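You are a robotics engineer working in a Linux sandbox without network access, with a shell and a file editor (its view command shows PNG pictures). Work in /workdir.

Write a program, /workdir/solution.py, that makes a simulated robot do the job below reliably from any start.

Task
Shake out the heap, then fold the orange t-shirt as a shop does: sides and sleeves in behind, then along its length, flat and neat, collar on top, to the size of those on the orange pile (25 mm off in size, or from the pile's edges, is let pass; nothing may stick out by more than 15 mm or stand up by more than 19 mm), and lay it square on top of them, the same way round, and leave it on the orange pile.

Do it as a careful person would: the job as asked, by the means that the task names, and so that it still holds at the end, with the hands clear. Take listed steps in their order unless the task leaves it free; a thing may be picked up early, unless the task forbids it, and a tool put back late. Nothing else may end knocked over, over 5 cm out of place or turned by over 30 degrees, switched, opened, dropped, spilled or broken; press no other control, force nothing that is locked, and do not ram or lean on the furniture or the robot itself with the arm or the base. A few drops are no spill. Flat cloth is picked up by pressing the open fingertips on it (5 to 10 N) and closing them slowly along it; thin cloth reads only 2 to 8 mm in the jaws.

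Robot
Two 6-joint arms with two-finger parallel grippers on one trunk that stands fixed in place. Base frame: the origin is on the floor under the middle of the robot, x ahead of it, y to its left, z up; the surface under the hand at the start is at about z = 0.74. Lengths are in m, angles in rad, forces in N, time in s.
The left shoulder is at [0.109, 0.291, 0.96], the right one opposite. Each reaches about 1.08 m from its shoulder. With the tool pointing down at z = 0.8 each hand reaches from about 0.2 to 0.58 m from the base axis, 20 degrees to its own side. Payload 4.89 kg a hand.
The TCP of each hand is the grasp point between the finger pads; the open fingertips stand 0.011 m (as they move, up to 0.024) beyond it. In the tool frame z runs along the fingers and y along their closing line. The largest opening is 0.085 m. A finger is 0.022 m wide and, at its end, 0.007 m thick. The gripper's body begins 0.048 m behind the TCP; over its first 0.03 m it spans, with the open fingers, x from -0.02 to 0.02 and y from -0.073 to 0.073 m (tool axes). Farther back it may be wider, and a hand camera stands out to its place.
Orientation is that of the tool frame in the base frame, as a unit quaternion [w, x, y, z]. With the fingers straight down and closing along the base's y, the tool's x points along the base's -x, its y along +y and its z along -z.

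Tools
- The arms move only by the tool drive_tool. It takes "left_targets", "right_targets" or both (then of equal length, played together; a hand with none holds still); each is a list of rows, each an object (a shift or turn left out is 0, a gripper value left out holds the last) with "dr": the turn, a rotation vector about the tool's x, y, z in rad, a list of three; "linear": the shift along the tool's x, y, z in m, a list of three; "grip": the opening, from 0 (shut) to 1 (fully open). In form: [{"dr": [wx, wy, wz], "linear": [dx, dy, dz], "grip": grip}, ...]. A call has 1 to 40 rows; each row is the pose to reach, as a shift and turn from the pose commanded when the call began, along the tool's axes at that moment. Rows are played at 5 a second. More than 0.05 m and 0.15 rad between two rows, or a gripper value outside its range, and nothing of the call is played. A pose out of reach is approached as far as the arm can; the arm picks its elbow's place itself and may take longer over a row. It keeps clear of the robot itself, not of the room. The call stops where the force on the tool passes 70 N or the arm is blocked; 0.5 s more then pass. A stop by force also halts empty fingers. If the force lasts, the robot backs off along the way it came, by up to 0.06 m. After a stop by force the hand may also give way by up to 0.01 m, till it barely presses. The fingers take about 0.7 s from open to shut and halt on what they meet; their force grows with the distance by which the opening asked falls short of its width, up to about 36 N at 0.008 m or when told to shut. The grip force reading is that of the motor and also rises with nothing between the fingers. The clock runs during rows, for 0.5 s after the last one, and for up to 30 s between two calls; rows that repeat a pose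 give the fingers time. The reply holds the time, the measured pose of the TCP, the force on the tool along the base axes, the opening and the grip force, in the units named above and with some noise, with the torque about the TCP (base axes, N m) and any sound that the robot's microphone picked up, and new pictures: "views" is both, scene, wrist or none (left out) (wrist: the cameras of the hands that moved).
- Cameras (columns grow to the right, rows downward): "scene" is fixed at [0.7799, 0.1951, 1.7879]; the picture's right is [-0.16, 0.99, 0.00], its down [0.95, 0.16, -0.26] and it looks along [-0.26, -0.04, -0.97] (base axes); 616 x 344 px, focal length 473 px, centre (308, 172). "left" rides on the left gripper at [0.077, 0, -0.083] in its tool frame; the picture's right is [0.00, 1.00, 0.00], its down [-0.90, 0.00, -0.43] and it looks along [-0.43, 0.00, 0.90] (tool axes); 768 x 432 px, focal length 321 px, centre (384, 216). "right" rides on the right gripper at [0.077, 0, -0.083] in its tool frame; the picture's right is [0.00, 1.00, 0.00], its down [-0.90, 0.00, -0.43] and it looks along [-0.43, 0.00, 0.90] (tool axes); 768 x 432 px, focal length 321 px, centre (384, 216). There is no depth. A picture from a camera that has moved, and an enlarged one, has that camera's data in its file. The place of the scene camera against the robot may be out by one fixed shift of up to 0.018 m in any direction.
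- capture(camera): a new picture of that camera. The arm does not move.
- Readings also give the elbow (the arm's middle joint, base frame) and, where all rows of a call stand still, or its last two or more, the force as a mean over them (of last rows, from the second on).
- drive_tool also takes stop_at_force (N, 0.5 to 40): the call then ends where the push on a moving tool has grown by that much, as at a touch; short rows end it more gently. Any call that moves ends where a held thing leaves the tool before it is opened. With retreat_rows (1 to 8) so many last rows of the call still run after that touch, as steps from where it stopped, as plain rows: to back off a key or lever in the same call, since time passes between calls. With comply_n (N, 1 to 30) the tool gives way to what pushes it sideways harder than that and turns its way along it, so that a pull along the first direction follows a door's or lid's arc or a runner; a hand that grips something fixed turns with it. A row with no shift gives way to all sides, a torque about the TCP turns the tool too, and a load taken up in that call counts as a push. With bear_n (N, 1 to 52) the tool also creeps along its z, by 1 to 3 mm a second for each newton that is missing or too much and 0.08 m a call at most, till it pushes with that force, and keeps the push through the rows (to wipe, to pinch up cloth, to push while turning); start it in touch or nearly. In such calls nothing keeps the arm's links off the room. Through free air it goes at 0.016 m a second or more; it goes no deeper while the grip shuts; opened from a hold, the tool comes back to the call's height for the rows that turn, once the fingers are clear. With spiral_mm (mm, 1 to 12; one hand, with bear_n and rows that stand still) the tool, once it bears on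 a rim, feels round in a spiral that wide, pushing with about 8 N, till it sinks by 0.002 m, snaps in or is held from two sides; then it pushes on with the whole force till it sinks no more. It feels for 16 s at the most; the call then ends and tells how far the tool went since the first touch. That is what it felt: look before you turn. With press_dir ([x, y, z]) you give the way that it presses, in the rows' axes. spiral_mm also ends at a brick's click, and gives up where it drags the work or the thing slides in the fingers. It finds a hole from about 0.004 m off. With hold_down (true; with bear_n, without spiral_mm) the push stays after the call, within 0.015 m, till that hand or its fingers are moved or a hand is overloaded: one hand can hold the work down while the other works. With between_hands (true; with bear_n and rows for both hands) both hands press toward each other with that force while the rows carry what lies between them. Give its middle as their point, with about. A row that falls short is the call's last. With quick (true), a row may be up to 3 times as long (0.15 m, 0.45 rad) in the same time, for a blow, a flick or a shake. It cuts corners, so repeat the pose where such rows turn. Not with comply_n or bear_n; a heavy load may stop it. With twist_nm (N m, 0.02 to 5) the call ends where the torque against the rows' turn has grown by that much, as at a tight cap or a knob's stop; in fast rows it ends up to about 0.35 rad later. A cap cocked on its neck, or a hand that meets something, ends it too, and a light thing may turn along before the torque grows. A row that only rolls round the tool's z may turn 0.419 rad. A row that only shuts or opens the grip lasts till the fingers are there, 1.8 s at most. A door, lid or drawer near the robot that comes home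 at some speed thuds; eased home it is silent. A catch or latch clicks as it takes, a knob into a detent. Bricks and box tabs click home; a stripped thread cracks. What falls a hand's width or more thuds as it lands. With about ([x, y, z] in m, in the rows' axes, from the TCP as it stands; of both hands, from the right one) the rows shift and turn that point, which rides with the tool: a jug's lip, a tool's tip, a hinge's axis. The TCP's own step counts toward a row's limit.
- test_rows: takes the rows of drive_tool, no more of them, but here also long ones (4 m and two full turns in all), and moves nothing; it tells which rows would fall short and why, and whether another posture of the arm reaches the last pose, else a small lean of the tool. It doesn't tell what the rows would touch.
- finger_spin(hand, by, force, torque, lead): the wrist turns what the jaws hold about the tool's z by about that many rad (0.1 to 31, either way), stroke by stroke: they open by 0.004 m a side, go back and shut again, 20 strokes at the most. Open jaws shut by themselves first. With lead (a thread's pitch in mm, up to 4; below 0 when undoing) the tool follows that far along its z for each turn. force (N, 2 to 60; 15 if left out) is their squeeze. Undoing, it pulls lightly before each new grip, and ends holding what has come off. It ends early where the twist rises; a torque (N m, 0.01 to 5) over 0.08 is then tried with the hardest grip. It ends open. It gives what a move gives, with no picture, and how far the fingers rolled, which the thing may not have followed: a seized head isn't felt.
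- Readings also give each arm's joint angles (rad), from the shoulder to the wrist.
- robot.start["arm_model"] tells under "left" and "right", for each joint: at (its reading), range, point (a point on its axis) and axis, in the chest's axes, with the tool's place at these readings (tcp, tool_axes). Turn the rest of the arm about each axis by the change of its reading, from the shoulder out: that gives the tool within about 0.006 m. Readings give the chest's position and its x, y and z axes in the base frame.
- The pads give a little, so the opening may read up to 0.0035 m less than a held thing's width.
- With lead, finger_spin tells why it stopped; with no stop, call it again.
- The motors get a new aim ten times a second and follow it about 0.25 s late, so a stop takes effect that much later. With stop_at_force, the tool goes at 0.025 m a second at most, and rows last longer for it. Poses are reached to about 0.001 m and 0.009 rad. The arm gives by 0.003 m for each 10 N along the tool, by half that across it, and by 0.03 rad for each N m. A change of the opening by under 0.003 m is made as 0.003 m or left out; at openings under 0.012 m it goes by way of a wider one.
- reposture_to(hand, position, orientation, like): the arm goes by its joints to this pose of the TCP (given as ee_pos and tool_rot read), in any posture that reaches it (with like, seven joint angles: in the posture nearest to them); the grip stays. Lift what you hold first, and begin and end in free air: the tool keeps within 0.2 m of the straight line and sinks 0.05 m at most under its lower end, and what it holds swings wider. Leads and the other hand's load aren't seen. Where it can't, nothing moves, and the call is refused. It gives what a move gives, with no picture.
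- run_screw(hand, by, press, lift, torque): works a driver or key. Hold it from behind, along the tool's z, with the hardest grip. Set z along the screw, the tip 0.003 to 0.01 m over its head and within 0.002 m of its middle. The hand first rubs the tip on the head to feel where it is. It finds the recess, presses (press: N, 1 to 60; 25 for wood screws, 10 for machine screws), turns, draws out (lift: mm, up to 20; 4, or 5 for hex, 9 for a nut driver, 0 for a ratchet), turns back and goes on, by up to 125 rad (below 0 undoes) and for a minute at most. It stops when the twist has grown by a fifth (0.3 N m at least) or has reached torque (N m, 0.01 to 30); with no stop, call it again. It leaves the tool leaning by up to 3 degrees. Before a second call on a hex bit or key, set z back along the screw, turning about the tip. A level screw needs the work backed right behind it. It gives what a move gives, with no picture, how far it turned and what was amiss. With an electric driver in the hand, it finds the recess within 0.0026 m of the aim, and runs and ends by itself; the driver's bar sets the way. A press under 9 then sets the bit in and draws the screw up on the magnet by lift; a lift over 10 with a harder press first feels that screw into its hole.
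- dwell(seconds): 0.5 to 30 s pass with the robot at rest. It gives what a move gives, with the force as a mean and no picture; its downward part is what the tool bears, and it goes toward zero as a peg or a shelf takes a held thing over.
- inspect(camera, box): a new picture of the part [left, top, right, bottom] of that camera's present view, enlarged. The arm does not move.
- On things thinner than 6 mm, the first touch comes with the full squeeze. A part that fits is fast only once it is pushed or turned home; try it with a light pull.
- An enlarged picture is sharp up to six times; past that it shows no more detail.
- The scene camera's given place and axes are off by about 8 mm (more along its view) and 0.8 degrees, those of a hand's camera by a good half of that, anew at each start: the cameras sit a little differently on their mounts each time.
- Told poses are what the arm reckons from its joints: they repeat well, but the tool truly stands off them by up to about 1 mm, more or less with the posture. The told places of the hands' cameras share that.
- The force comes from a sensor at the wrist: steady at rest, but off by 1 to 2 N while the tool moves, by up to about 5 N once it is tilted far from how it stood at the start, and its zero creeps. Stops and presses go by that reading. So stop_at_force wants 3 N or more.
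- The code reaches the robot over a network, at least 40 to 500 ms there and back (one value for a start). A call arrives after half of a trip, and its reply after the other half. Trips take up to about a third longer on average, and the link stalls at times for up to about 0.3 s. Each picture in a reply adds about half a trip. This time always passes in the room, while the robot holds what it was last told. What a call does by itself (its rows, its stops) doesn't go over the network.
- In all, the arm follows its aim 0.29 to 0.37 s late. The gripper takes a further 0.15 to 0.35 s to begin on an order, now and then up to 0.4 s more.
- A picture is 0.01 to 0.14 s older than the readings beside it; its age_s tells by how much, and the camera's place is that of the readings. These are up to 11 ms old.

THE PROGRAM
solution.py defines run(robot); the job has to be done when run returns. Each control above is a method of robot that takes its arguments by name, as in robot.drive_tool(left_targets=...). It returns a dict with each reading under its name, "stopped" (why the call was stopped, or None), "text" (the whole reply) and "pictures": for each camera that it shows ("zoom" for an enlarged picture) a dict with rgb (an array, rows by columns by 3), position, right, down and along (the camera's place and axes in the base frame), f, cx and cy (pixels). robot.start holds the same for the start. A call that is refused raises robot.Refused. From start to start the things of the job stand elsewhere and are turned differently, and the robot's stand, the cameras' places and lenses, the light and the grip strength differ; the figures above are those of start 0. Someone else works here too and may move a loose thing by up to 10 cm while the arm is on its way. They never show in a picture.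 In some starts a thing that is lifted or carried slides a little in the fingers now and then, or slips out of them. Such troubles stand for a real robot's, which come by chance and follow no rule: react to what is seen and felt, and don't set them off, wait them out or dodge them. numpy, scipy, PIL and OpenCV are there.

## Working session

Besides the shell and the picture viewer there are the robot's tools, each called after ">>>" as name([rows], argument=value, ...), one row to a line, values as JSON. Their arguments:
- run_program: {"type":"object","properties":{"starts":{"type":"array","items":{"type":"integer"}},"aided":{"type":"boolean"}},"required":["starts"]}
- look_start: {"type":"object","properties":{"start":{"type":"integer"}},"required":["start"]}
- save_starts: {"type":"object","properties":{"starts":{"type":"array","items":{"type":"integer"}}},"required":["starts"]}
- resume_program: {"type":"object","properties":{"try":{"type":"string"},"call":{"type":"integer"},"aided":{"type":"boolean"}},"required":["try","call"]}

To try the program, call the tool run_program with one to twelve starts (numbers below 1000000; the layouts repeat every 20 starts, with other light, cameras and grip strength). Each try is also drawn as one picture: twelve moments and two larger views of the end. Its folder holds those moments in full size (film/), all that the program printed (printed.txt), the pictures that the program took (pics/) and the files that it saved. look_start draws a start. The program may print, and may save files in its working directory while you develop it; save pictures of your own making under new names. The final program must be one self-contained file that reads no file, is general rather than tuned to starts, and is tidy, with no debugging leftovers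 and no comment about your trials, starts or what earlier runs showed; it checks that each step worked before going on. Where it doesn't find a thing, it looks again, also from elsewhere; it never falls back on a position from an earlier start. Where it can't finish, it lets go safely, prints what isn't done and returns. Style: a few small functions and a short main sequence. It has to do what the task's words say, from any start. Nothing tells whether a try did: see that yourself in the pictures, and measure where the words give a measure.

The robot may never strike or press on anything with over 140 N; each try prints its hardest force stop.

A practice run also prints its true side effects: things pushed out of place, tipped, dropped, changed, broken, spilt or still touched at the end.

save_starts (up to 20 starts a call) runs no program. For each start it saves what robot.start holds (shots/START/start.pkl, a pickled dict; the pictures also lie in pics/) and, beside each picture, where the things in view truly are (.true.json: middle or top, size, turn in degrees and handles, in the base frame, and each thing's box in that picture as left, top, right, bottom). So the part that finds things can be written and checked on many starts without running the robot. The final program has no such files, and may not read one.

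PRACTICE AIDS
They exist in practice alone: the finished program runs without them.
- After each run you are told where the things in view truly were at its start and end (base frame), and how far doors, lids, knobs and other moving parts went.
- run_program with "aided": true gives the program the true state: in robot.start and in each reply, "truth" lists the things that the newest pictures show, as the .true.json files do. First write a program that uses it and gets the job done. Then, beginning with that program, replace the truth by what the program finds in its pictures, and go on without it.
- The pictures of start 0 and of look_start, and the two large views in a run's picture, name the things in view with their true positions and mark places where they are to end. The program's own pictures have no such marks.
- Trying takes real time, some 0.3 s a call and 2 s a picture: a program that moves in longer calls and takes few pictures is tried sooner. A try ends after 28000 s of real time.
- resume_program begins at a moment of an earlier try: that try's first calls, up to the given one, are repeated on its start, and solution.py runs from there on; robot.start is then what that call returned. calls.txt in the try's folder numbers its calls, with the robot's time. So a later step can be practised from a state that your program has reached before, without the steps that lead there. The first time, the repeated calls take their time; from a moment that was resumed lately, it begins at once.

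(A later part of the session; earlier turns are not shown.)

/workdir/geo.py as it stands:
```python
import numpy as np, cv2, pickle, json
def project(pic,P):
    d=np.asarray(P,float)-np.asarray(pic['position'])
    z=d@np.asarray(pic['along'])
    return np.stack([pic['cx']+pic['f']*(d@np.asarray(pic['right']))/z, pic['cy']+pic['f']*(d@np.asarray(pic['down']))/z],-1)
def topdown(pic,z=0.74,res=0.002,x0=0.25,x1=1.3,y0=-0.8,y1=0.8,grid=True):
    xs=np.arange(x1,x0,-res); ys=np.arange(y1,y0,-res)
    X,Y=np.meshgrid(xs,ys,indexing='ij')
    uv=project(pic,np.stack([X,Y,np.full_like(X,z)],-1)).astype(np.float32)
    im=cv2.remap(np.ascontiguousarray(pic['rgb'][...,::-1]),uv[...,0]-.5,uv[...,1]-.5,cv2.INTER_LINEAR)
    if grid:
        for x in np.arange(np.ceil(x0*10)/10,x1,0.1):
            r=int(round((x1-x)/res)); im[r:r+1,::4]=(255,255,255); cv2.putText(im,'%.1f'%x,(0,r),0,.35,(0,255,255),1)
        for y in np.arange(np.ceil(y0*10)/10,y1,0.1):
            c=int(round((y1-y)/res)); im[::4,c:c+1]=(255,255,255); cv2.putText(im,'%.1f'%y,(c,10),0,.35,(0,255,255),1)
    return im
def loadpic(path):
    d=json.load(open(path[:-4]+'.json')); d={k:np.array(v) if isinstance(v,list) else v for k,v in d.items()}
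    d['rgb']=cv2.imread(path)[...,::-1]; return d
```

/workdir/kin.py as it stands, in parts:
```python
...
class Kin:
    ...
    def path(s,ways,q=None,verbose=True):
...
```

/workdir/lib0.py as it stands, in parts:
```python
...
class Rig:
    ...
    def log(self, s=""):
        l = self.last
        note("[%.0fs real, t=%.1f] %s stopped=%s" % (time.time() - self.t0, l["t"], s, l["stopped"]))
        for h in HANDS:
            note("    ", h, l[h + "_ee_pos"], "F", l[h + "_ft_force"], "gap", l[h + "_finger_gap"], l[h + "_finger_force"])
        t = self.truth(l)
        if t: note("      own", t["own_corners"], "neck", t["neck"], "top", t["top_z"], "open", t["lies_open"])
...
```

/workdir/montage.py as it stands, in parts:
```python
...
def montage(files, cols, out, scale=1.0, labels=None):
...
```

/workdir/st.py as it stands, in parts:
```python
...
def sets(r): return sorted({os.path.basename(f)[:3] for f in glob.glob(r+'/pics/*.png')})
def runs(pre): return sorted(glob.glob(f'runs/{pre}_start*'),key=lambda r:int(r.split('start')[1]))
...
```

View /workdir/v/a.png

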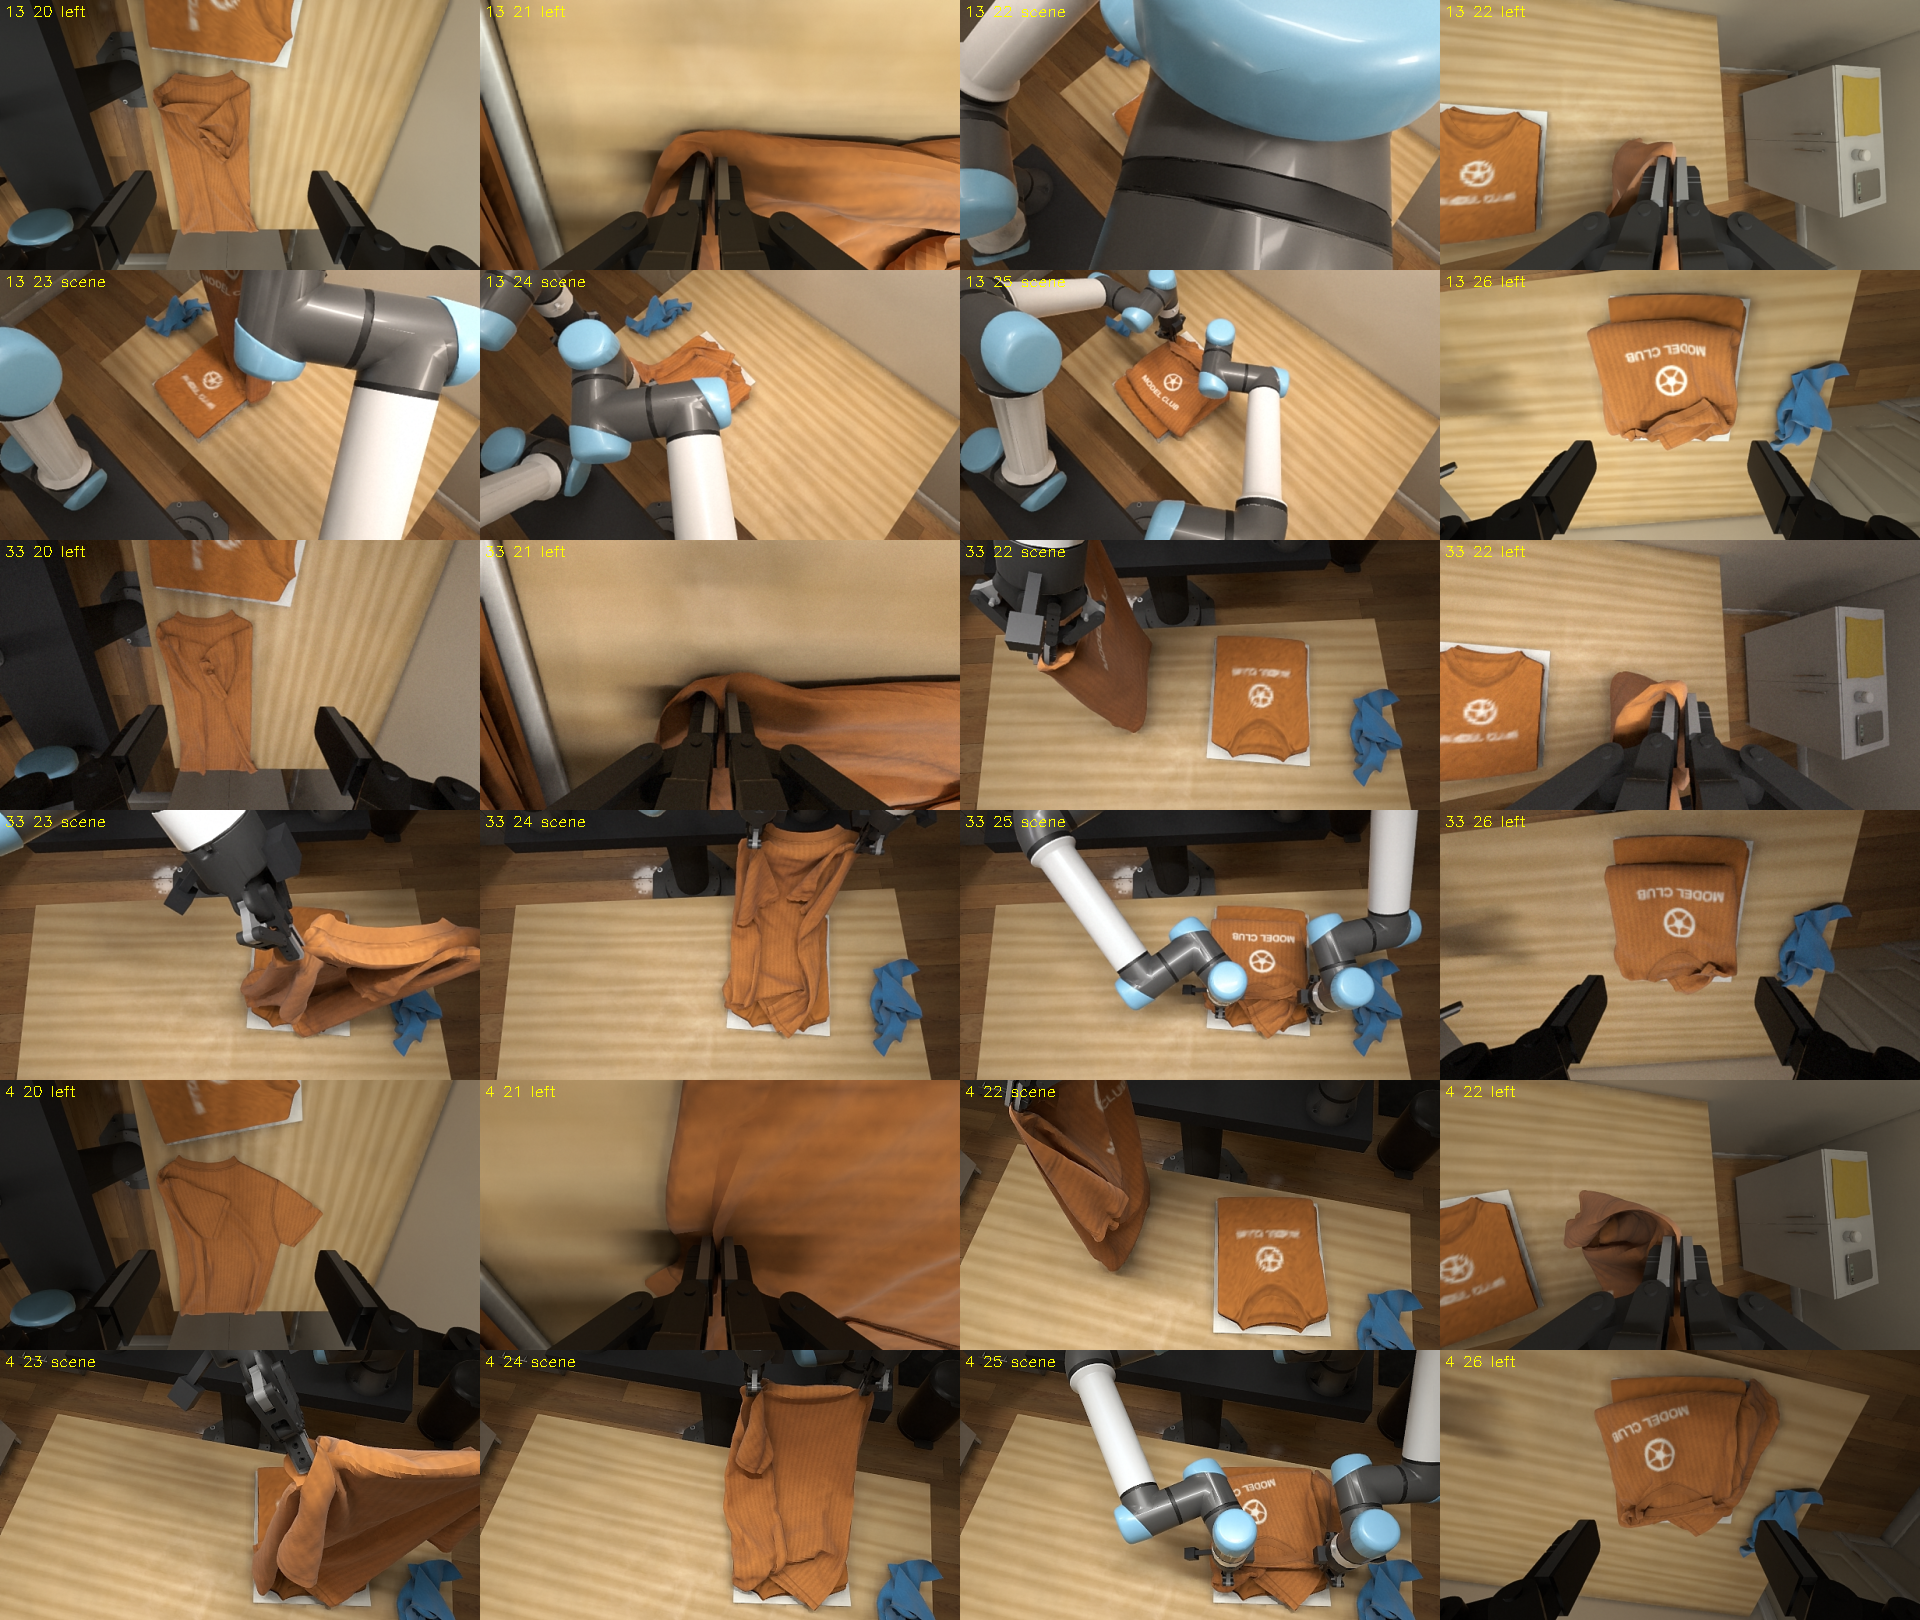

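```bash
cd /workdir; cat > holds.py <<'E'
import re,sys,glob
from st import runs
def entries(r):
    E=[]
    for l in open(r+'/log.txt'):
        m=re.match(r'\[(\d+)s real, t=([\d.]+)\] (.*?) stopped=(.*)',l)
        if m: E.append(dict(t=float(m[2]),name=m[3],stop=m[4]!='None')); continue
        m=re.match(r'\s+(left|right) (\[.*?\]) F (\[.*?\]) gap ([\d.]+) ([\d.-]+)',l)
        if m: E[-1][m[1]]=(eval(m[2]),eval(m[3]),float(m[4]),float(m[5]))
        m=re.match(r'\s+own (\[\[.*\]\]) neck (\[.*?\]) top ([\d.]+)',l)
        if m: E[-1].update(own=eval(m[1]),neck=eval(m[2]),top=float(m[3]))
    return E
if __name__=='__main__':
  for r in runs(sys.argv[1]):
    E=entries(r); print(r)
    for i,e in enumerate(E):
        if e['name']=='pinched':
            for h in ('left','right'):
                if E[i-1][h][2]>.02 and e[h][2]<.02:
                    seq=[]
                    for f in E[i:i+4]:
                        if f[h][2]>.02: break
                        seq.append('%.1f/%.0f%s'%(f[h][2]*1000,f[h][3],'!' if f['stop'] else ''))
                    print('   t%.0f dt%.1f'%(e['t'],e['t']-E[i-1]['t']),h[0],'z%.3f'%e[h][0][2],' '.join(seq),end=';')
            print()
E
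python holds.py 006 | head -80
```

```text
runs/006_start4
   t26 dt9.1 l z0.766 8.3/3 4.7/21 4.3/21 4.3/21;
   t43 dt4.5 r z0.767 2.5/19 2.5/19 2.5/19 2.5/19;
   t69 dt4.1 l z0.766 4.7/20 4.3/21 4.3/21;
   t97 dt5.7 l z0.767 3.2/17 2.9/16 2.9/16;   t97 dt5.7 r z0.767 4.0/17 3.6/18 3.6/17;
   t120 dt3.4 l z0.766 0.0/17 0.0/17;   t120 dt3.4 r z0.767 3.2/20 3.2/21;
   t135 dt3.7 l z0.766 3.6/5 2.9/3 2.9/4 2.9/3;   t135 dt3.7 r z0.768 6.8/13 6.1/11 5.0/21 5.0/21;
runs/006_start7
   t26 dt8.2 l z0.766 6.7/2 4.1/22 4.1/22 4.1/22;
   t44 dt4.3 r z0.770 5.7/14 5.1/14 5.7/14 5.7/13;
   t73 dt8.5 l z0.766 8.1/2 0.0/18!;
runs/006_start11
   t28 dt9.3 l z0.767 7.0/3 3.3/31 3.3/31 3.3/31;
   t53 dt9.4 r z0.766 8.1/4 7.8/3 5.2/32 5.2/32;
   t80 dt5.5 l z0.766 2.2/32 2.2/32 1.9/32;
   t111 dt4.5 l z0.767 3.7/27 3.7/27 3.3/27;   t111 dt4.5 r z0.764 0.0/24 0.0/24 0.0/24;
   t135 dt3.1 l z0.772 6.3/8 5.9/6!;   t135 dt3.1 r z0.775 6.3/18 4.8/32!;
   t152 dt3.1 l z0.772 3.7/32 3.3/32 3.3/32;   t152 dt3.1 r z0.768 7.0/15 6.7/14 6.7/14;
   t173 dt3.0 l z0.862 0.0/26 0.0/26 0.0/26 0.0/26;   t173 dt3.0 r z0.832 0.0/25 0.0/26 0.0/26 0.0/26;
runs/006_start13
   t27 dt9.3 l z0.766 5.5/3 3.2/26 3.2/25 3.2/26;
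   t44 dt4.0 r z0.767 2.3/26 2.3/26 2.3/26 2.3/26;
   t75 dt9.0 l z0.766 7.6/5 3.7/26 3.7/25;
   t107 dt9.1 l z0.768 3.2/26 2.8/26 3.2/26;   t107 dt9.1 r z0.767 6.9/4 3.2/26 3.2/26;
   t130 dt3.6 l z0.766 2.1/26 2.1/26;   t130 dt3.6 r z0.767 4.4/7 3.9/6;
   t146 dt3.0 l z0.768 3.9/7 2.8/5 2.8/4 2.8/4;   t146 dt3.0 r z0.770 5.3/17 5.3/16 5.3/16 4.8/16;
runs/006_start15
   t26 dt9.3 l z0.767 5.9/5 3.5/32 3.5/32 3.5/32;
   t47 dt8.5 r z0.767 7.7/8 5.9/4 5.9/5 5.9/4;
   t80 dt8.7 l z0.767 5.3/4 2.0/31 2.0/32;
   t113 dt8.7 l z0.768 5.9/6 5.3/4 3.3/32;   t113 dt8.7 r z0.766 2.9/32 2.9/32 2.9/32;
   t136 dt3.1 l z0.767 3.3/32 3.3/32;   t136 dt3.1 r z0.767 3.5/9 3.5/8;
   t152 dt3.1 l z0.769 2.4/11 2.4/11 2.4/11;   t152 dt3.1 r z0.770 7.3/8 5.5/3 5.5/4;
   t172 dt3.1 l z0.774 7.9/32 7.9/31 7.7/31 7.7/30;   t172 dt3.1 r z0.775 7.7/16 7.3/14 6.8/12 7.3/15;
runs/006_start16
   t21 dt4.7 l z0.766 3.4/35 3.4/35 3.4/34 3.4/35;
   t42 dt9.5 r z0.767 7.6/5 4.6/35 4.6/35 4.6/35;
   t70 dt6.8 l z0.766 2.3/28 2.3/27 2.3/27;
   t100 dt4.8 l z0.766 3.4/35 3.4/35 3.0/34;   t100 dt4.8 r z0.764 0.0/27 0.0/27 0.0/27;
   t122 dt3.0 l z0.770 4.6/33 4.2/34!;   t122 dt3.0 r z0.769 1.5/34 1.5/35!;
   t137 dt3.1 l z0.774 3.0/15 3.0/14 2.7/13 2.7/13;   t137 dt3.1 r z0.768 5.3/21 4.6/35 4.2/35 4.2/35;
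runs/006_start17
   t19 dt4.5 l z0.767 3.6/35 3.6/34 3.6/34 3.6/34;
   t34 dt3.9 r z0.767 3.6/40 3.6/39 3.6/40 3.6/40;
   t59 dt4.1 l z0.767 2.1/38 2.1/37 2.1/37;
   t86 dt5.5 l z0.767 2.9/32 2.5/32 2.5/31;   t86 dt5.5 r z0.764 0.0/12 0.0/12 0.0/12;
   t107 dt2.9 l z0.772 3.6/11 3.6/10!;   t107 dt2.9 r z0.767 4.4/14 4.0/14!;
   t121 dt3.0 l z0.773 6.8/10 2.5/40 2.1/40 2.1/40;   t121 dt3.0 r z0.764 0.0/32 0.0/32 0.0/32 0.0/32;
runs/006_start24
   t22 dt5.9 l z0.767 3.2/27 3.2/28 3.2/28 3.2/28;
   t42 dt8.3 r z0.768 7.2/5 2.8/30 3.2/30 3.2/29;
   t69 dt4.5 l z0.767 3.6/30 3.6/29 3.6/29;
   t96 dt4.1 l z0.768 2.8/26 2.8/26 2.8/25;   t96 dt4.1 r z0.767 4.4/29 4.4/29 4.0/28;
   t118 dt2.9 l z0.767 0.0/0 0.0/0;   t118 dt2.9 r z0.767 4.4/5 4.0/4;
   t133 dt2.9 l z0.767 3.2/10 2.8/10 3.2/10;   t133 dt2.9 r z0.768 4.8/30 4.4/30 4.4/30;
   t153 dt2.9 l z0.771 4.8/30 4.4/29 4.0/29 4.0/30;   t153 dt2.9 r z0.773 4.4/29 4.0/30 3.6/30 3.6/30;
runs/006_start27
   t28 dt9.2 l z0.767 6.8/4 3.6/28 3.6/28 3.6/28;
   t52 dt9.6 r z0.767 7.2/8 6.8/8 6.8/7 6.8/7;
   t83 dt9.0 l z0.767 6.1/4 2.2/28 2.2/27;
   t116 dt10.0 l z0.767 6.1/4 3.2/28 3.2/28;   t116 dt10.0 r z0.768 6.8/4 2.9/26 2.9/27;
   t137 dt3.7 l z0.767 3.2/8 2.9/7;   t137 dt3.7 r z0.766 2.5/8 2.5/8;
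   t153 dt3.6 l z0.767 2.9/4 0.7/28 0.0/22! 0.0/23;   t153 dt3.6 r z0.768 6.1/22 5.8/21 5.0/21! 5.0/20;
runs/006_start31
   t26 dt9.4 l z0.767 5.2/4 3.2/35 3.2/35 3.2/35;
   t49 dt9.5 r z0.768 4.4/34 4.4/35 4.4/35 4.4/35;
   t82 dt9.2 l z0.766 6.4/4 3.6/35 2.8/35;
   t115 dt8.9 l z0.767 6.8/4 0.0/20! 0.0/19;   t115 dt8.9 r z0.765 2.4/35 2.4/35! 2.4/35;


   t171 dt2.8 l z0.772 0.0/28 0.0/28 0.0/28 0.0/27;   t171 dt2.8 r z0.775 0.0/26 0.0/26 0.0/26 0.0/26;
runs/006_start33
   t26 dt9.6 l z0.768 6.1/9 5.3/6 4.8/5 5.3/6;
   t45 dt4.0 r z0.767 2.1/35 2.1/36 2.1/36 2.1/36;
   t78 dt10.0 l z0.766 6.1/4 3.6/36 3.6/36;
   t111 dt9.7 l z0.767 6.1/3 3.2/36 3.2/36;   t111 dt9.7 r z0.766 5.7/5 2.7/36 2.7/36;
   t136 dt3.2 l z0.766 2.3/35 2.3/36;   t136 dt3.2 r z0.767 4.0/9 3.6/8;
   t153 dt4.0 l z0.768 4.0/36 3.6/36 3.6/36 3.6/36;   t153 dt4.0 r z0.768 6.3/8 5.3/4 5.3/4 5.3/4;
runs/006_start44
   t29 dt9.7 l z0.766 6.5/2 3.6/24 3.6/24 3.6/24;
```

```bash
cd /workdir; python - <<'E'
import json,numpy as np
for n in range(20):
    T=json.load(open(f'shots/{n}/pics/000_scene.true.json'))['things']
    b=[t for t in T if t['name']=='shirt board']
    if not b: b=[t for t in T if 'pile' in t['name']]
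    b=b[0]; c=np.array((b.get('centre') or b.get('top'))[:2]); a=np.radians(b['yaw']+90)
    e=np.array([np.cos(a),np.sin(a)]); f=np.array([-e[1],e[0]])
    h=[t for t in T if t['name']=='orange t-shirt']
    print(n,c,round(np.degrees(a)),'near-right',np.round(c-.19*e-.153*f,3),'far-right',np.round(c+.19*e-.153*f,3), 'heap',h[0]['centre'] if h else None)
E
python - <<'E'
import sys; sys.path.insert(0,'/workdir')
from st import *
ims=[];lab=[]
for s,k,c in ((4,18,'left'),(24,18,'left'),(13,18,'left'),(33,18,'left'),(44,14,'left'),(31,14,'left'),(7,10,'left'),(33,14,'left'),(4,14,'left'),(4,14,'right'),(33,14,'right'),(24,10,'left')):
    r=f'runs/006_start{s}'; S=sets(r)
    ims.append(cv2.imread(f'{r}/pics/{S[k]}_{c}.png')[100:,150:620]); lab.append(f'{s} {k} {c}')
montage(ims,4,'v/a.png',labels=lab)
E
```

```text
0 [0.593 0.326] -7 near-right [0.386 0.197] far-right [0.763 0.151] heap [0.6, -0.112, 0.794]
1 [0.585 0.332] 3 near-right [0.403 0.169] far-right [0.783 0.189] heap [0.616, -0.108, 0.794]
2 [0.589 0.296] 8 near-right [0.422 0.118] far-right [0.798 0.171] heap [0.616, -0.108, 0.794]
3 [0.578 0.222] 7 near-right [0.408 0.047] far-right [0.785 0.093] heap [0.6, -0.112, 0.794]
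4 [0.579 0.306] 10 near-right [0.418 0.122] far-right [0.793 0.188] heap [0.6, -0.087, 0.784]
5 [0.599 0.312] 3 near-right [0.417 0.149] far-right [0.797 0.169] heap [0.6, -0.112, 0.794]
6 [0.599 0.342] -10 near-right [0.385 0.224] far-right [0.76  0.158] heap [0.6, -0.112, 0.794]
7 [0.583 0.347] 6 near-right [0.41  0.175] far-right [0.788 0.215] heap [0.616, -0.132, 0.784]
8 [0.579 0.269] 7 near-right [0.409 0.094] far-right [0.786 0.14 ] heap [0.6, -0.112, 0.794]
9 [0.593 0.215] 18 near-right [0.46  0.011] far-right [0.821 0.128] heap [0.6, -0.087, 0.784]
10 [0.594 0.255] 17 near-right [0.457 0.053] far-right [0.82  0.164] heap [0.616, -0.108, 0.794]
11 [0.558 0.331] 1 near-right [0.371 0.175] far-right [0.751 0.181] heap [0.616, -0.133, 0.784]
12 [0.597 0.257] -10 near-right [0.383 0.139] far-right [0.758 0.073] heap [0.616, -0.108, 0.794]
13 [0.594 0.293] -7 near-right [0.387 0.164] far-right [0.764 0.118] heap [0.6, -0.087, 0.784]
14 [0.597 0.312] -15 near-right [0.374 0.213] far-right [0.741 0.115] heap [0.6, -0.112, 0.794]
15 [0.577 0.22 ] -5 near-right [0.374 0.084] far-right [0.753 0.051] heap [0.616, -0.133, 0.784]
16 [0.572 0.356] -4 near-right [0.372 0.217] far-right [0.751 0.19 ] heap [0.616, -0.133, 0.784]
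17 [0.567 0.266] 0 near-right [0.377 0.113] far-right [0.757 0.113] heap [0.616, -0.133, 0.784]
18 [0.594 0.278] -11 near-right [0.378 0.164] far-right [0.751 0.092] heap [0.616, -0.108, 0.794]
19 [0.592 0.208] 18 near-right [0.459 0.004] far-right [0.82  0.121] heap [0.616, -0.108, 0.794]
```

View /workdir/v/a.png

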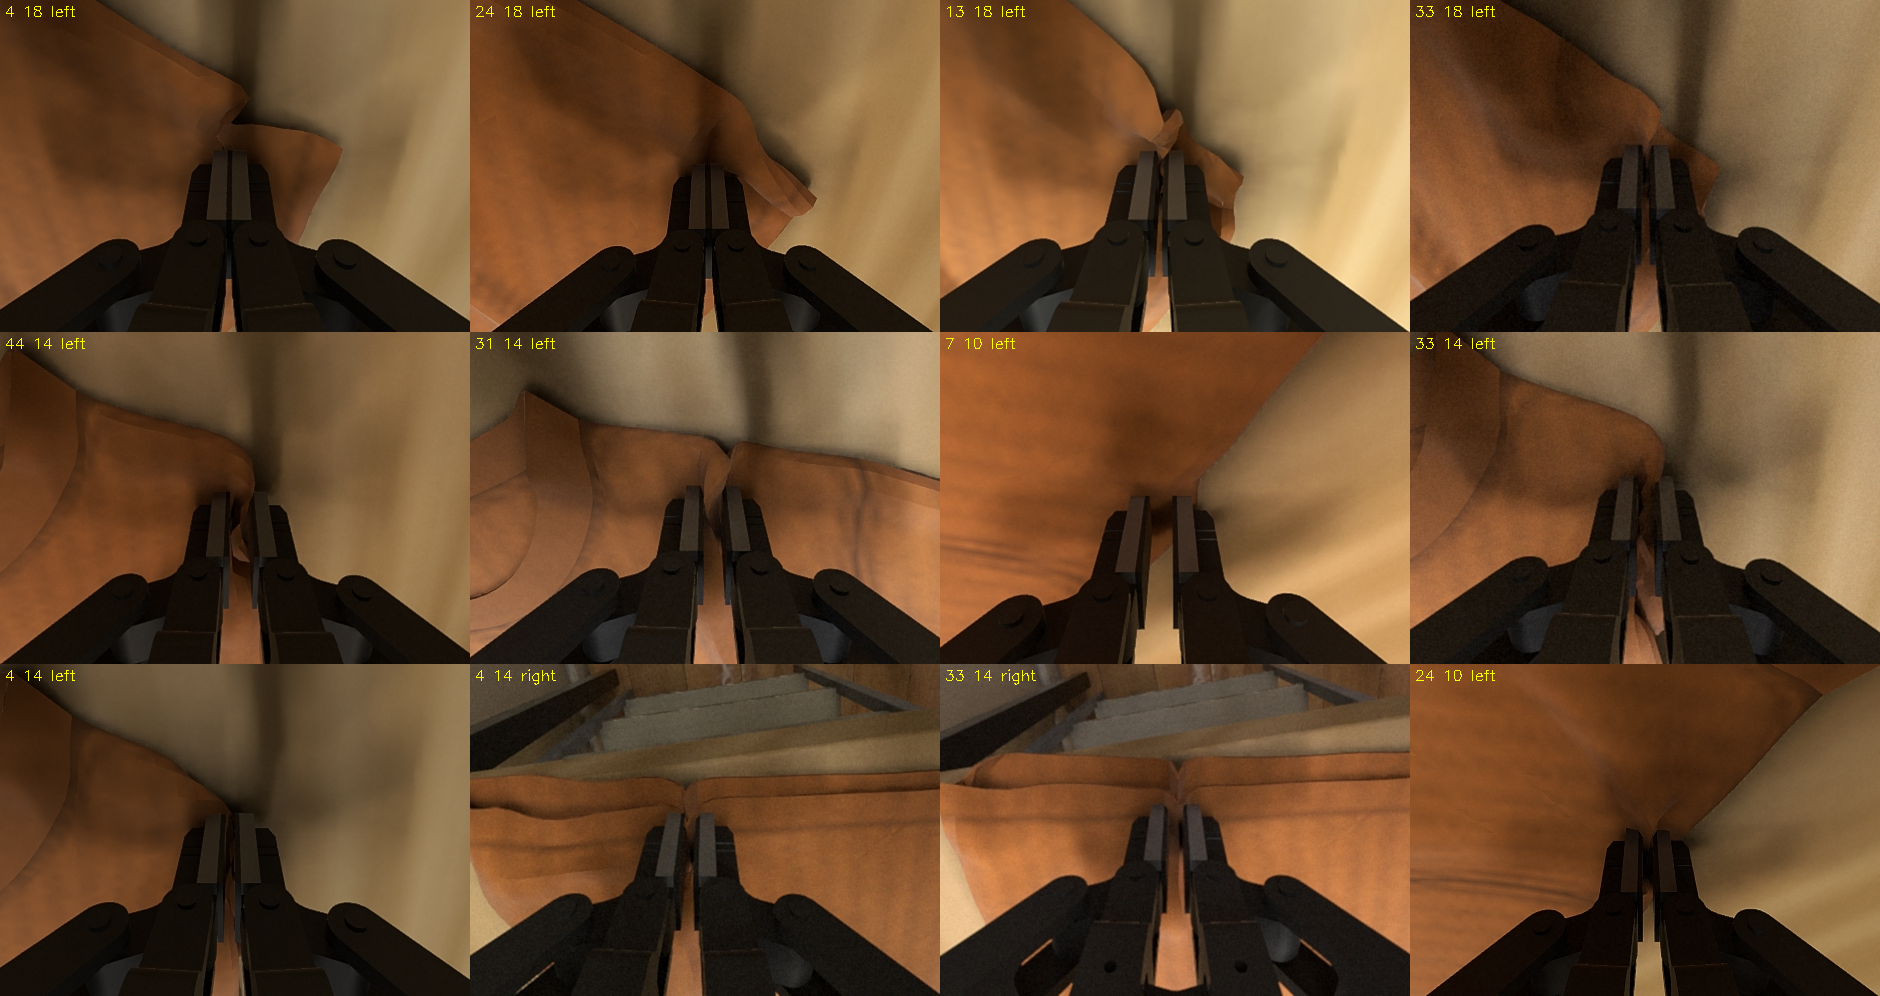

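```bash
cd /workdir; python - <<'E'
from st import *
ims=[];lab=[]
for s,k,c in ((24,24,'left'),(24,27,'scene'),(24,29,'left'),(15,20,'left'),(15,24,'left'),(15,29,'left'),(33,26,'left'),(33,26,'right'),(33,24,'scene')):
    r=f'runs/006_start{s}'; S=sets(r); im=cv2.imread(f'{r}/pics/{S[k]}_{c}.png')
    if c=='scene': im=cv2.resize(im[:,200:],None,fx=1.25,fy=1.25)
    else: im=im[:,80:700]
    ims.append(im); lab.append(f'{s} {k} {c}')
montage(ims,3,'v/a.png',labels=lab)
E
```

```text
(no output)
```

View /workdir/v/a.png

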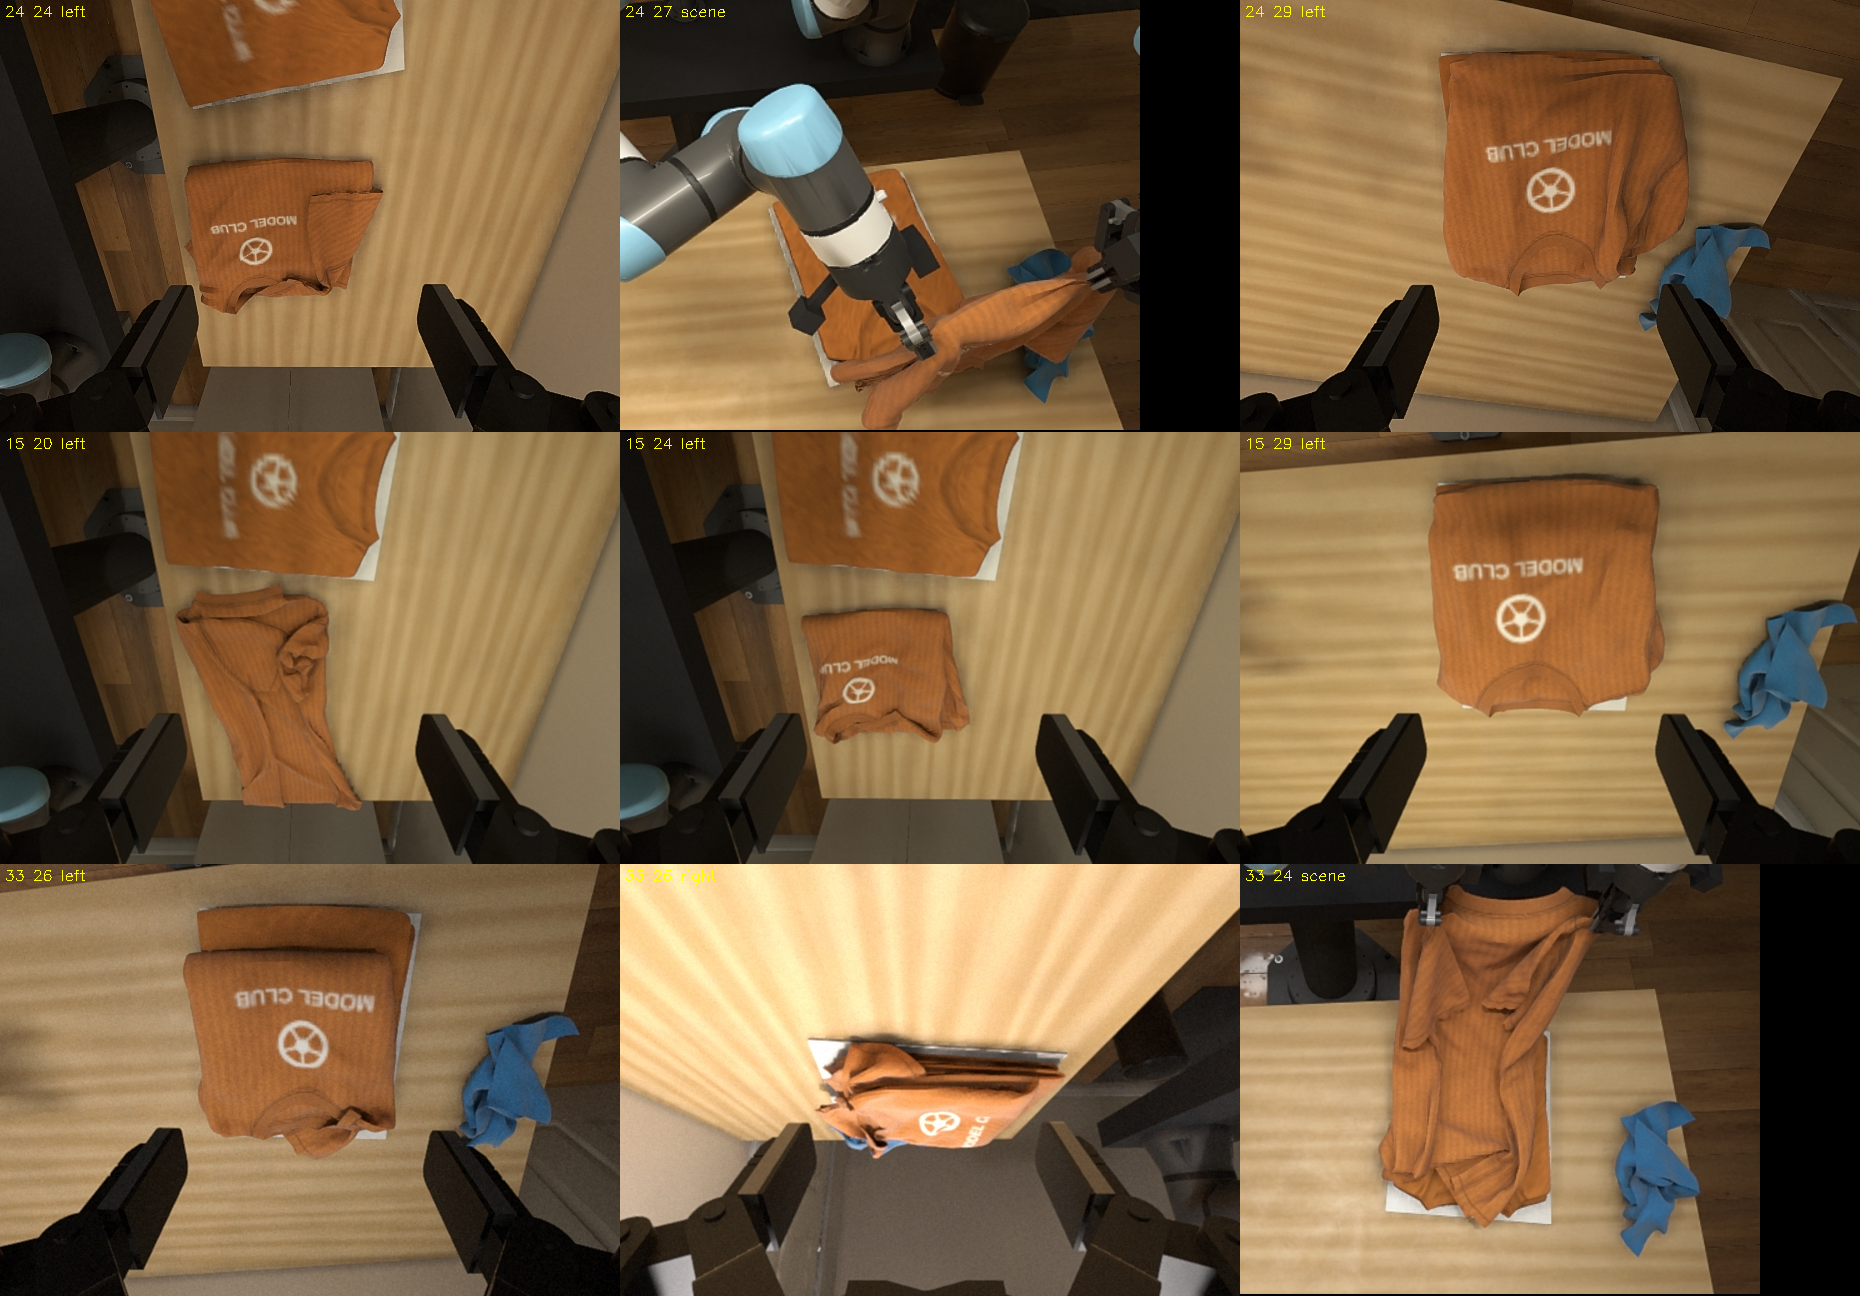

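```bash
cd /workdir; python - <<'E'
from st import *
import json
ims=[];lab=[]
def grid(im,x1,y1,res):
    for x in np.arange(.3,1.1,.05): 
        r=int(round((x1-x)/res))
        if 0<=r<im.shape[0]: im[r,::5]=255
    for y in np.arange(-.6,.7,.05):
        c=int(round((y1-y)/res))
        if 0<=c<im.shape[1]: im[::5,c]=255
for s in (15,24):
    r=f'runs/006_start{s}'; S=sets(r); res=.0012
    for k,z,box in ((20,.745,(.3,.85,-.6,.15)),(24,.75,(.3,.85,-.45,.1)),(29,.795,(.3,.85,0,.55))):
        im=topdown(loadpic(f'{r}/pics/{S[k]}_left.png'),z=z,res=res,x0=box[0],x1=box[1],y0=box[2],y1=box[3],grid=False); grid(im,box[1],box[3],res)
        if k==29:
            c,a={15:([.57,.217],-94),24:([.573,.301],-79)}[s]; a=np.radians(a+90); e=np.array([np.cos(a),np.sin(a)]); f=np.array([-e[1],e[0]])
            P=np.array([c+i*.186*e+j*.143*f for i,j in((1,1),(1,-1),(-1,-1),(-1,1))]); cv2.polylines(im,[np.c_[(box[3]-P[:,1])/res,(box[1]-P[:,0])/res].round().astype(np.int32)],True,(255,0,0),1)
        ims.append(im); lab.append(f'{s} {k}')
montage(ims,3,'v/a.png',labels=lab)
E
awk '/folded B/{f=1} f' runs/006_start15/log.txt | cut -c1-170
```

```text
[2218s real, t=139.2] folded B stopped=None
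     left [0.5634, -0.1106, 0.776] F [1.2, -0.9, 2.0] gap 0.0033 32.4
     right [0.702, -0.5073, 0.7738] F [-0.9, 0.6, -0.1] gap 0.0035 8.2
      own [[0.737, -0.537, 0.701], [0.564, -0.564, 0.71], [0.576, -0.041, 0.75], [0.61, -0.089, 0.77]] neck [0.502, 0.033, 0.742] top 0.792 open 0.44
[2260s real, t=144.1] looked stopped=None
     left [0.6205, 0.1198, 1.2499] F [0.1, 0.3, -0.5] gap 0.0851 0.0
     right [0.6217, -0.479, 1.251] F [0.2, -0.3, -0.4] gap 0.0851 0.2
      own [[0.737, -0.536, 0.703], [0.564, -0.565, 0.711], [0.577, -0.041, 0.75], [0.621, -0.09, 0.77]] neck [0.502, 0.033, 0.742] top 0.794 open 0.46
[2274s real, t=148.4] over stopped=None
     left [0.6366, -0.0108, 0.772] F [0.0, -0.5, 0.9] gap 0.0444 0.3
     right [0.3971, -0.0092, 0.7715] F [0.6, -0.8, 1.8] gap 0.0444 0.3
      own [[0.737, -0.536, 0.703], [0.564, -0.565, 0.711], [0.577, -0.041, 0.749], [0.622, -0.088, 0.77]] neck [0.502, 0.032, 0.742] top 0.796 open 0.46
[2325s real, t=151.5] pinched stopped=None
     left [0.6379, -0.0319, 0.7688] F [-0.2, 2.4, 7.6] gap 0.0024 11.2
     right [0.3968, -0.0298, 0.7701] F [-0.4, 1.8, 8.5] gap 0.0073 8.3
      own [[0.737, -0.536, 0.703], [0.564, -0.565, 0.71], [0.576, -0.04, 0.748], [0.624, -0.086, 0.769]] neck [0.5, 0.012, 0.742] top 0.796 open 0.44
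[2369s real, t=154.6] dragged stopped=None
     left [0.6365, 0.1681, 1.0273] F [0.2, -0.4, 0.0] gap 0.0024 11.2
     right [0.3988, 0.1678, 1.0275] F [0.1, -1.2, -0.1] gap 0.0055 3.1
      own [[0.68, -0.28, 0.742], [0.51, -0.277, 0.746], [0.511, 0.114, 0.877], [0.558, 0.102, 0.895]] neck [0.492, 0.211, 0.97] top 1.022 open 0.41
hem -0.2785 fold at 0.0015000000000000013
[2446s real, t=159.6] folded along stopped=None
     left [0.6362, -0.2904, 0.7829] F [0.0, 0.4, -0.4] gap 0.0024 10.7
     right [0.398, -0.2904, 0.7807] F [0.9, -0.4, 0.9] gap 0.0055 4.3
      own [[0.683, -0.284, 0.742], [0.513, -0.287, 0.745], [0.426, -0.161, 0.761], [0.617, -0.198, 0.749]] neck [0.486, -0.252, 0.769] top 0.787 open 0.27
[2499s real, t=164.6] looked stopped=None
     left [0.6185, 0.121, 1.2496] F [-0.1, -0.1, 0.5] gap 0.0851 0.0
     right [0.6221, -0.4785, 1.2486] F [-0.1, -0.3, 0.3] gap 0.0851 0.0
      own [[0.683, -0.284, 0.742], [0.513, -0.287, 0.745], [0.427, -0.16, 0.762], [0.617, -0.198, 0.75]] neck [0.484, -0.254, 0.77] top 0.797 open 0.27
[2507s real, t=168.6] over stopped=None
     left [0.633, -0.0265, 0.7843] F [0.5, 0.0, 0.9] gap 0.0473 0.2
     right [0.4025, -0.0257, 0.7845] F [1.2, -0.4, -0.1] gap 0.0473 0.0
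      own [[0.683, -0.284, 0.742], [0.513, -0.287, 0.745], [0.427, -0.16, 0.762], [0.617, -0.197, 0.75]] neck [0.484, -0.254, 0.77] top 0.797 open 0.27
[2557s real, t=171.7] pinched stopped=None
     left [0.6328, -0.0491, 0.7744] F [-0.6, 1.8, 7.6] gap 0.0079 31.8
     right [0.4025, -0.0464, 0.7749] F [-0.2, 2.5, 5.9] gap 0.0077 15.8
      own [[0.684, -0.284, 0.742], [0.513, -0.287, 0.745], [0.427, -0.161, 0.762], [0.617, -0.197, 0.75]] neck [0.484, -0.254, 0.77] top 0.796 open 0.25
[2606s real, t=175.0] packet hangs stopped=None
     left [0.6326, -0.1273, 1.1829] F [-0.2, -0.5, -0.9] gap 0.0079 31.3
     right [0.4049, -0.1273, 1.1847] F [0.5, -0.8, -0.2] gap 0.0073 13.6
      own [[0.695, -0.092, 0.896], [0.492, -0.101, 0.87], [0.45, -0.129, 0.938], [0.609, -0.11, 0.948]] neck [0.509, -0.173, 0.852] top 1.183 open 0.1
[2653s real, t=180.4] over pile stopped=None
     left [0.7768, 0.3179, 1.1881] F [0.0, -0.5, -0.6] gap 0.0077 30.9
     right [0.7611, 0.0886, 1.1872] F [0.1, 0.6, -1.7] gap 0.0068 12.3
      own [[0.747, 0.374, 0.895], [0.738, 0.165, 0.87], [0.761, 0.155, 0.924], [0.749, 0.29, 0.948]] neck [0.806, 0.183, 0.854] top 1.19 open 0.1
[2697s real, t=184.6] packet laid stopped=None
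     left [0.4228, 0.3399, 0.8231] F [3.8, -0.7, 4.5] gap 0.0077 30.5
     right [0.4081, 0.1113, 0.8245] F [4.2, -1.0, 5.6] gap 0.0073 14.7
      own [[0.669, 0.377, 0.742], [0.694, 0.169, 0.793], [0.643, 0.155, 0.794], [0.606, 0.301, 0.79]] neck [0.728, 0.194, 0.787] top 0.826 open 0.3
[2737s real, t=190.9] end stopped=None
     left [0.4853, 0.2226, 1.1503] F [0.3, 0.5, 0.0] gap 0.0851 0.0
     right [0.5846, -0.2038, 0.9515] F [0.8, 0.6, -0.8] gap 0.0851 0.1
      own [[0.669, 0.377, 0.742], [0.694, 0.169, 0.792], [0.643, 0.155, 0.794], [0.606, 0.301, 0.79]] neck [0.728, 0.194, 0.787] top 0.828 open 0.31
```

View /workdir/v/a.png

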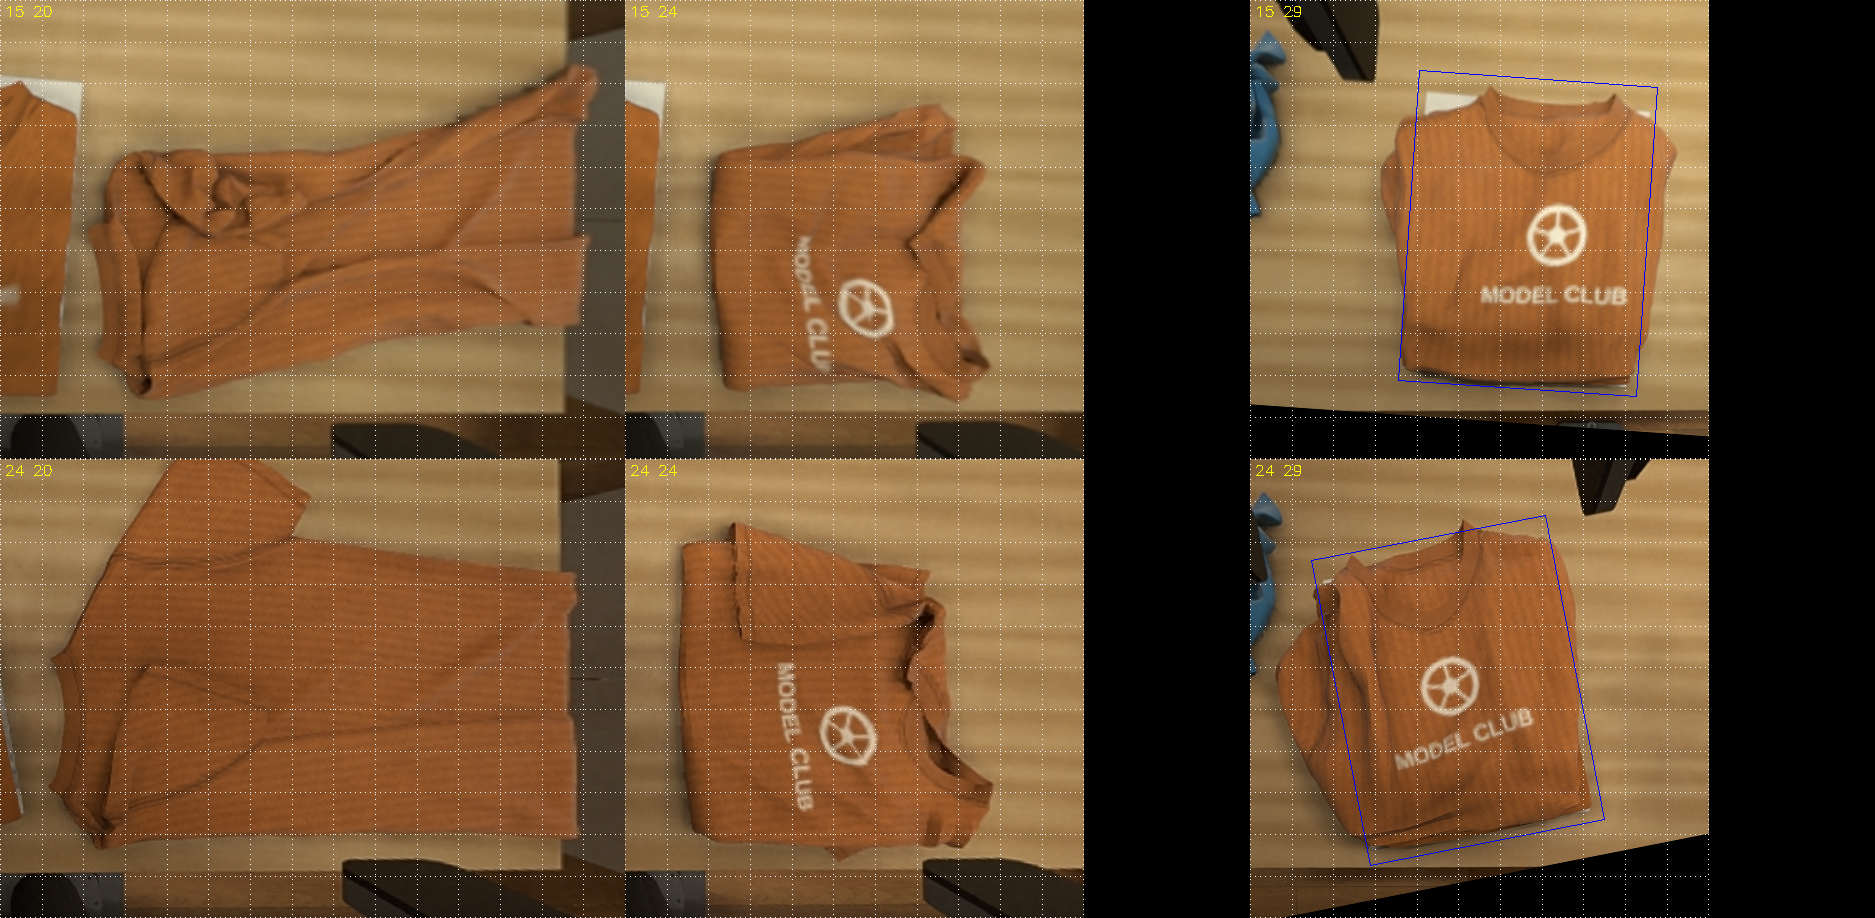

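```bash
cd /workdir; cat > cal.py <<'E'
from st import *
import json
# table edge and hem corner errors of the wrist cameras
from holds import entries
def back(p,uv,z):
    d=p['along']+p['right']*(uv[0]-p['cx'])/p['f']+p['down']*(uv[1]-p['cy'])/p['f']; return p['position']+d*(z-p['position'][2])/d[2]
for r in runs('006'):
    S=sets(r); out=[]
    if len(S)<18: continue
    for c in ('left','right'):
        p=loadpic(f'{r}/pics/{S[17]}_{c}.png'); res=.001
        t=topdown(p,x0=.3,x1=1.2,y0=-.62,y1=.3,res=res,grid=False).astype(float)[...,1]
        a=t[int(.1/res):int(.2/res),-int(.16/res):].mean(0); k=np.argmin(np.gradient(cv2.GaussianBlur(a[None],(0,0),1.5)[0])); yr=-.46-k*res
        y0=.1 if c=='left' else -.45
        a=t[-int(.07/res):,int((.3-y0-.03)/res):int((.3-y0+.03)/res)].mean(1); k=np.argmin(np.gradient(cv2.GaussianBlur(a[None],(0,0),1.5)[0])); xn=.37-k*res
        out+= [c,round(xn,3),round(yr,3)]
    print(r,out)
E
python cal.py; python st.py 006 17 right v/a.png; python st.py 006 9 left v/b.png
```

```text
runs/006_start4 ['left', np.float64(0.344), np.float64(-0.463), 'right', np.float64(0.353), np.float64(-0.535)]
runs/006_start11 ['left', np.float64(0.351), np.float64(-0.528), 'right', np.float64(0.346), np.float64(-0.537)]
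runs/006_start13 ['left', np.float64(0.337), np.float64(-0.509), 'right', np.float64(0.343), np.float64(-0.534)]
runs/006_start15 ['left', np.float64(0.351), np.float64(-0.53), 'right', np.float64(0.357), np.float64(-0.538)]
runs/006_start16 ['left', np.float64(0.357), np.float64(-0.463), 'right', np.float64(0.35), np.float64(-0.525)]
runs/006_start17 ['left', np.float64(0.337), np.float64(-0.515), 'right', np.float64(0.348), np.float64(-0.529)]
runs/006_start24 ['left', np.float64(0.352), np.float64(-0.515), 'right', np.float64(0.357), np.float64(-0.524)]
runs/006_start27 ['left', np.float64(0.349), np.float64(-0.521), 'right', np.float64(0.348), np.float64(-0.538)]
runs/006_start31 ['left', np.float64(0.356), np.float64(-0.532), 'right', np.float64(0.354), np.float64(-0.531)]
runs/006_start33 ['left', np.float64(0.351), np.float64(-0.476), 'right', np.float64(0.349), np.float64(-0.531)]
runs/006_start44 ['left', np.float64(0.351), np.float64(-0.484), 'right', np.float64(0.356), np.float64(-0.53)]
```

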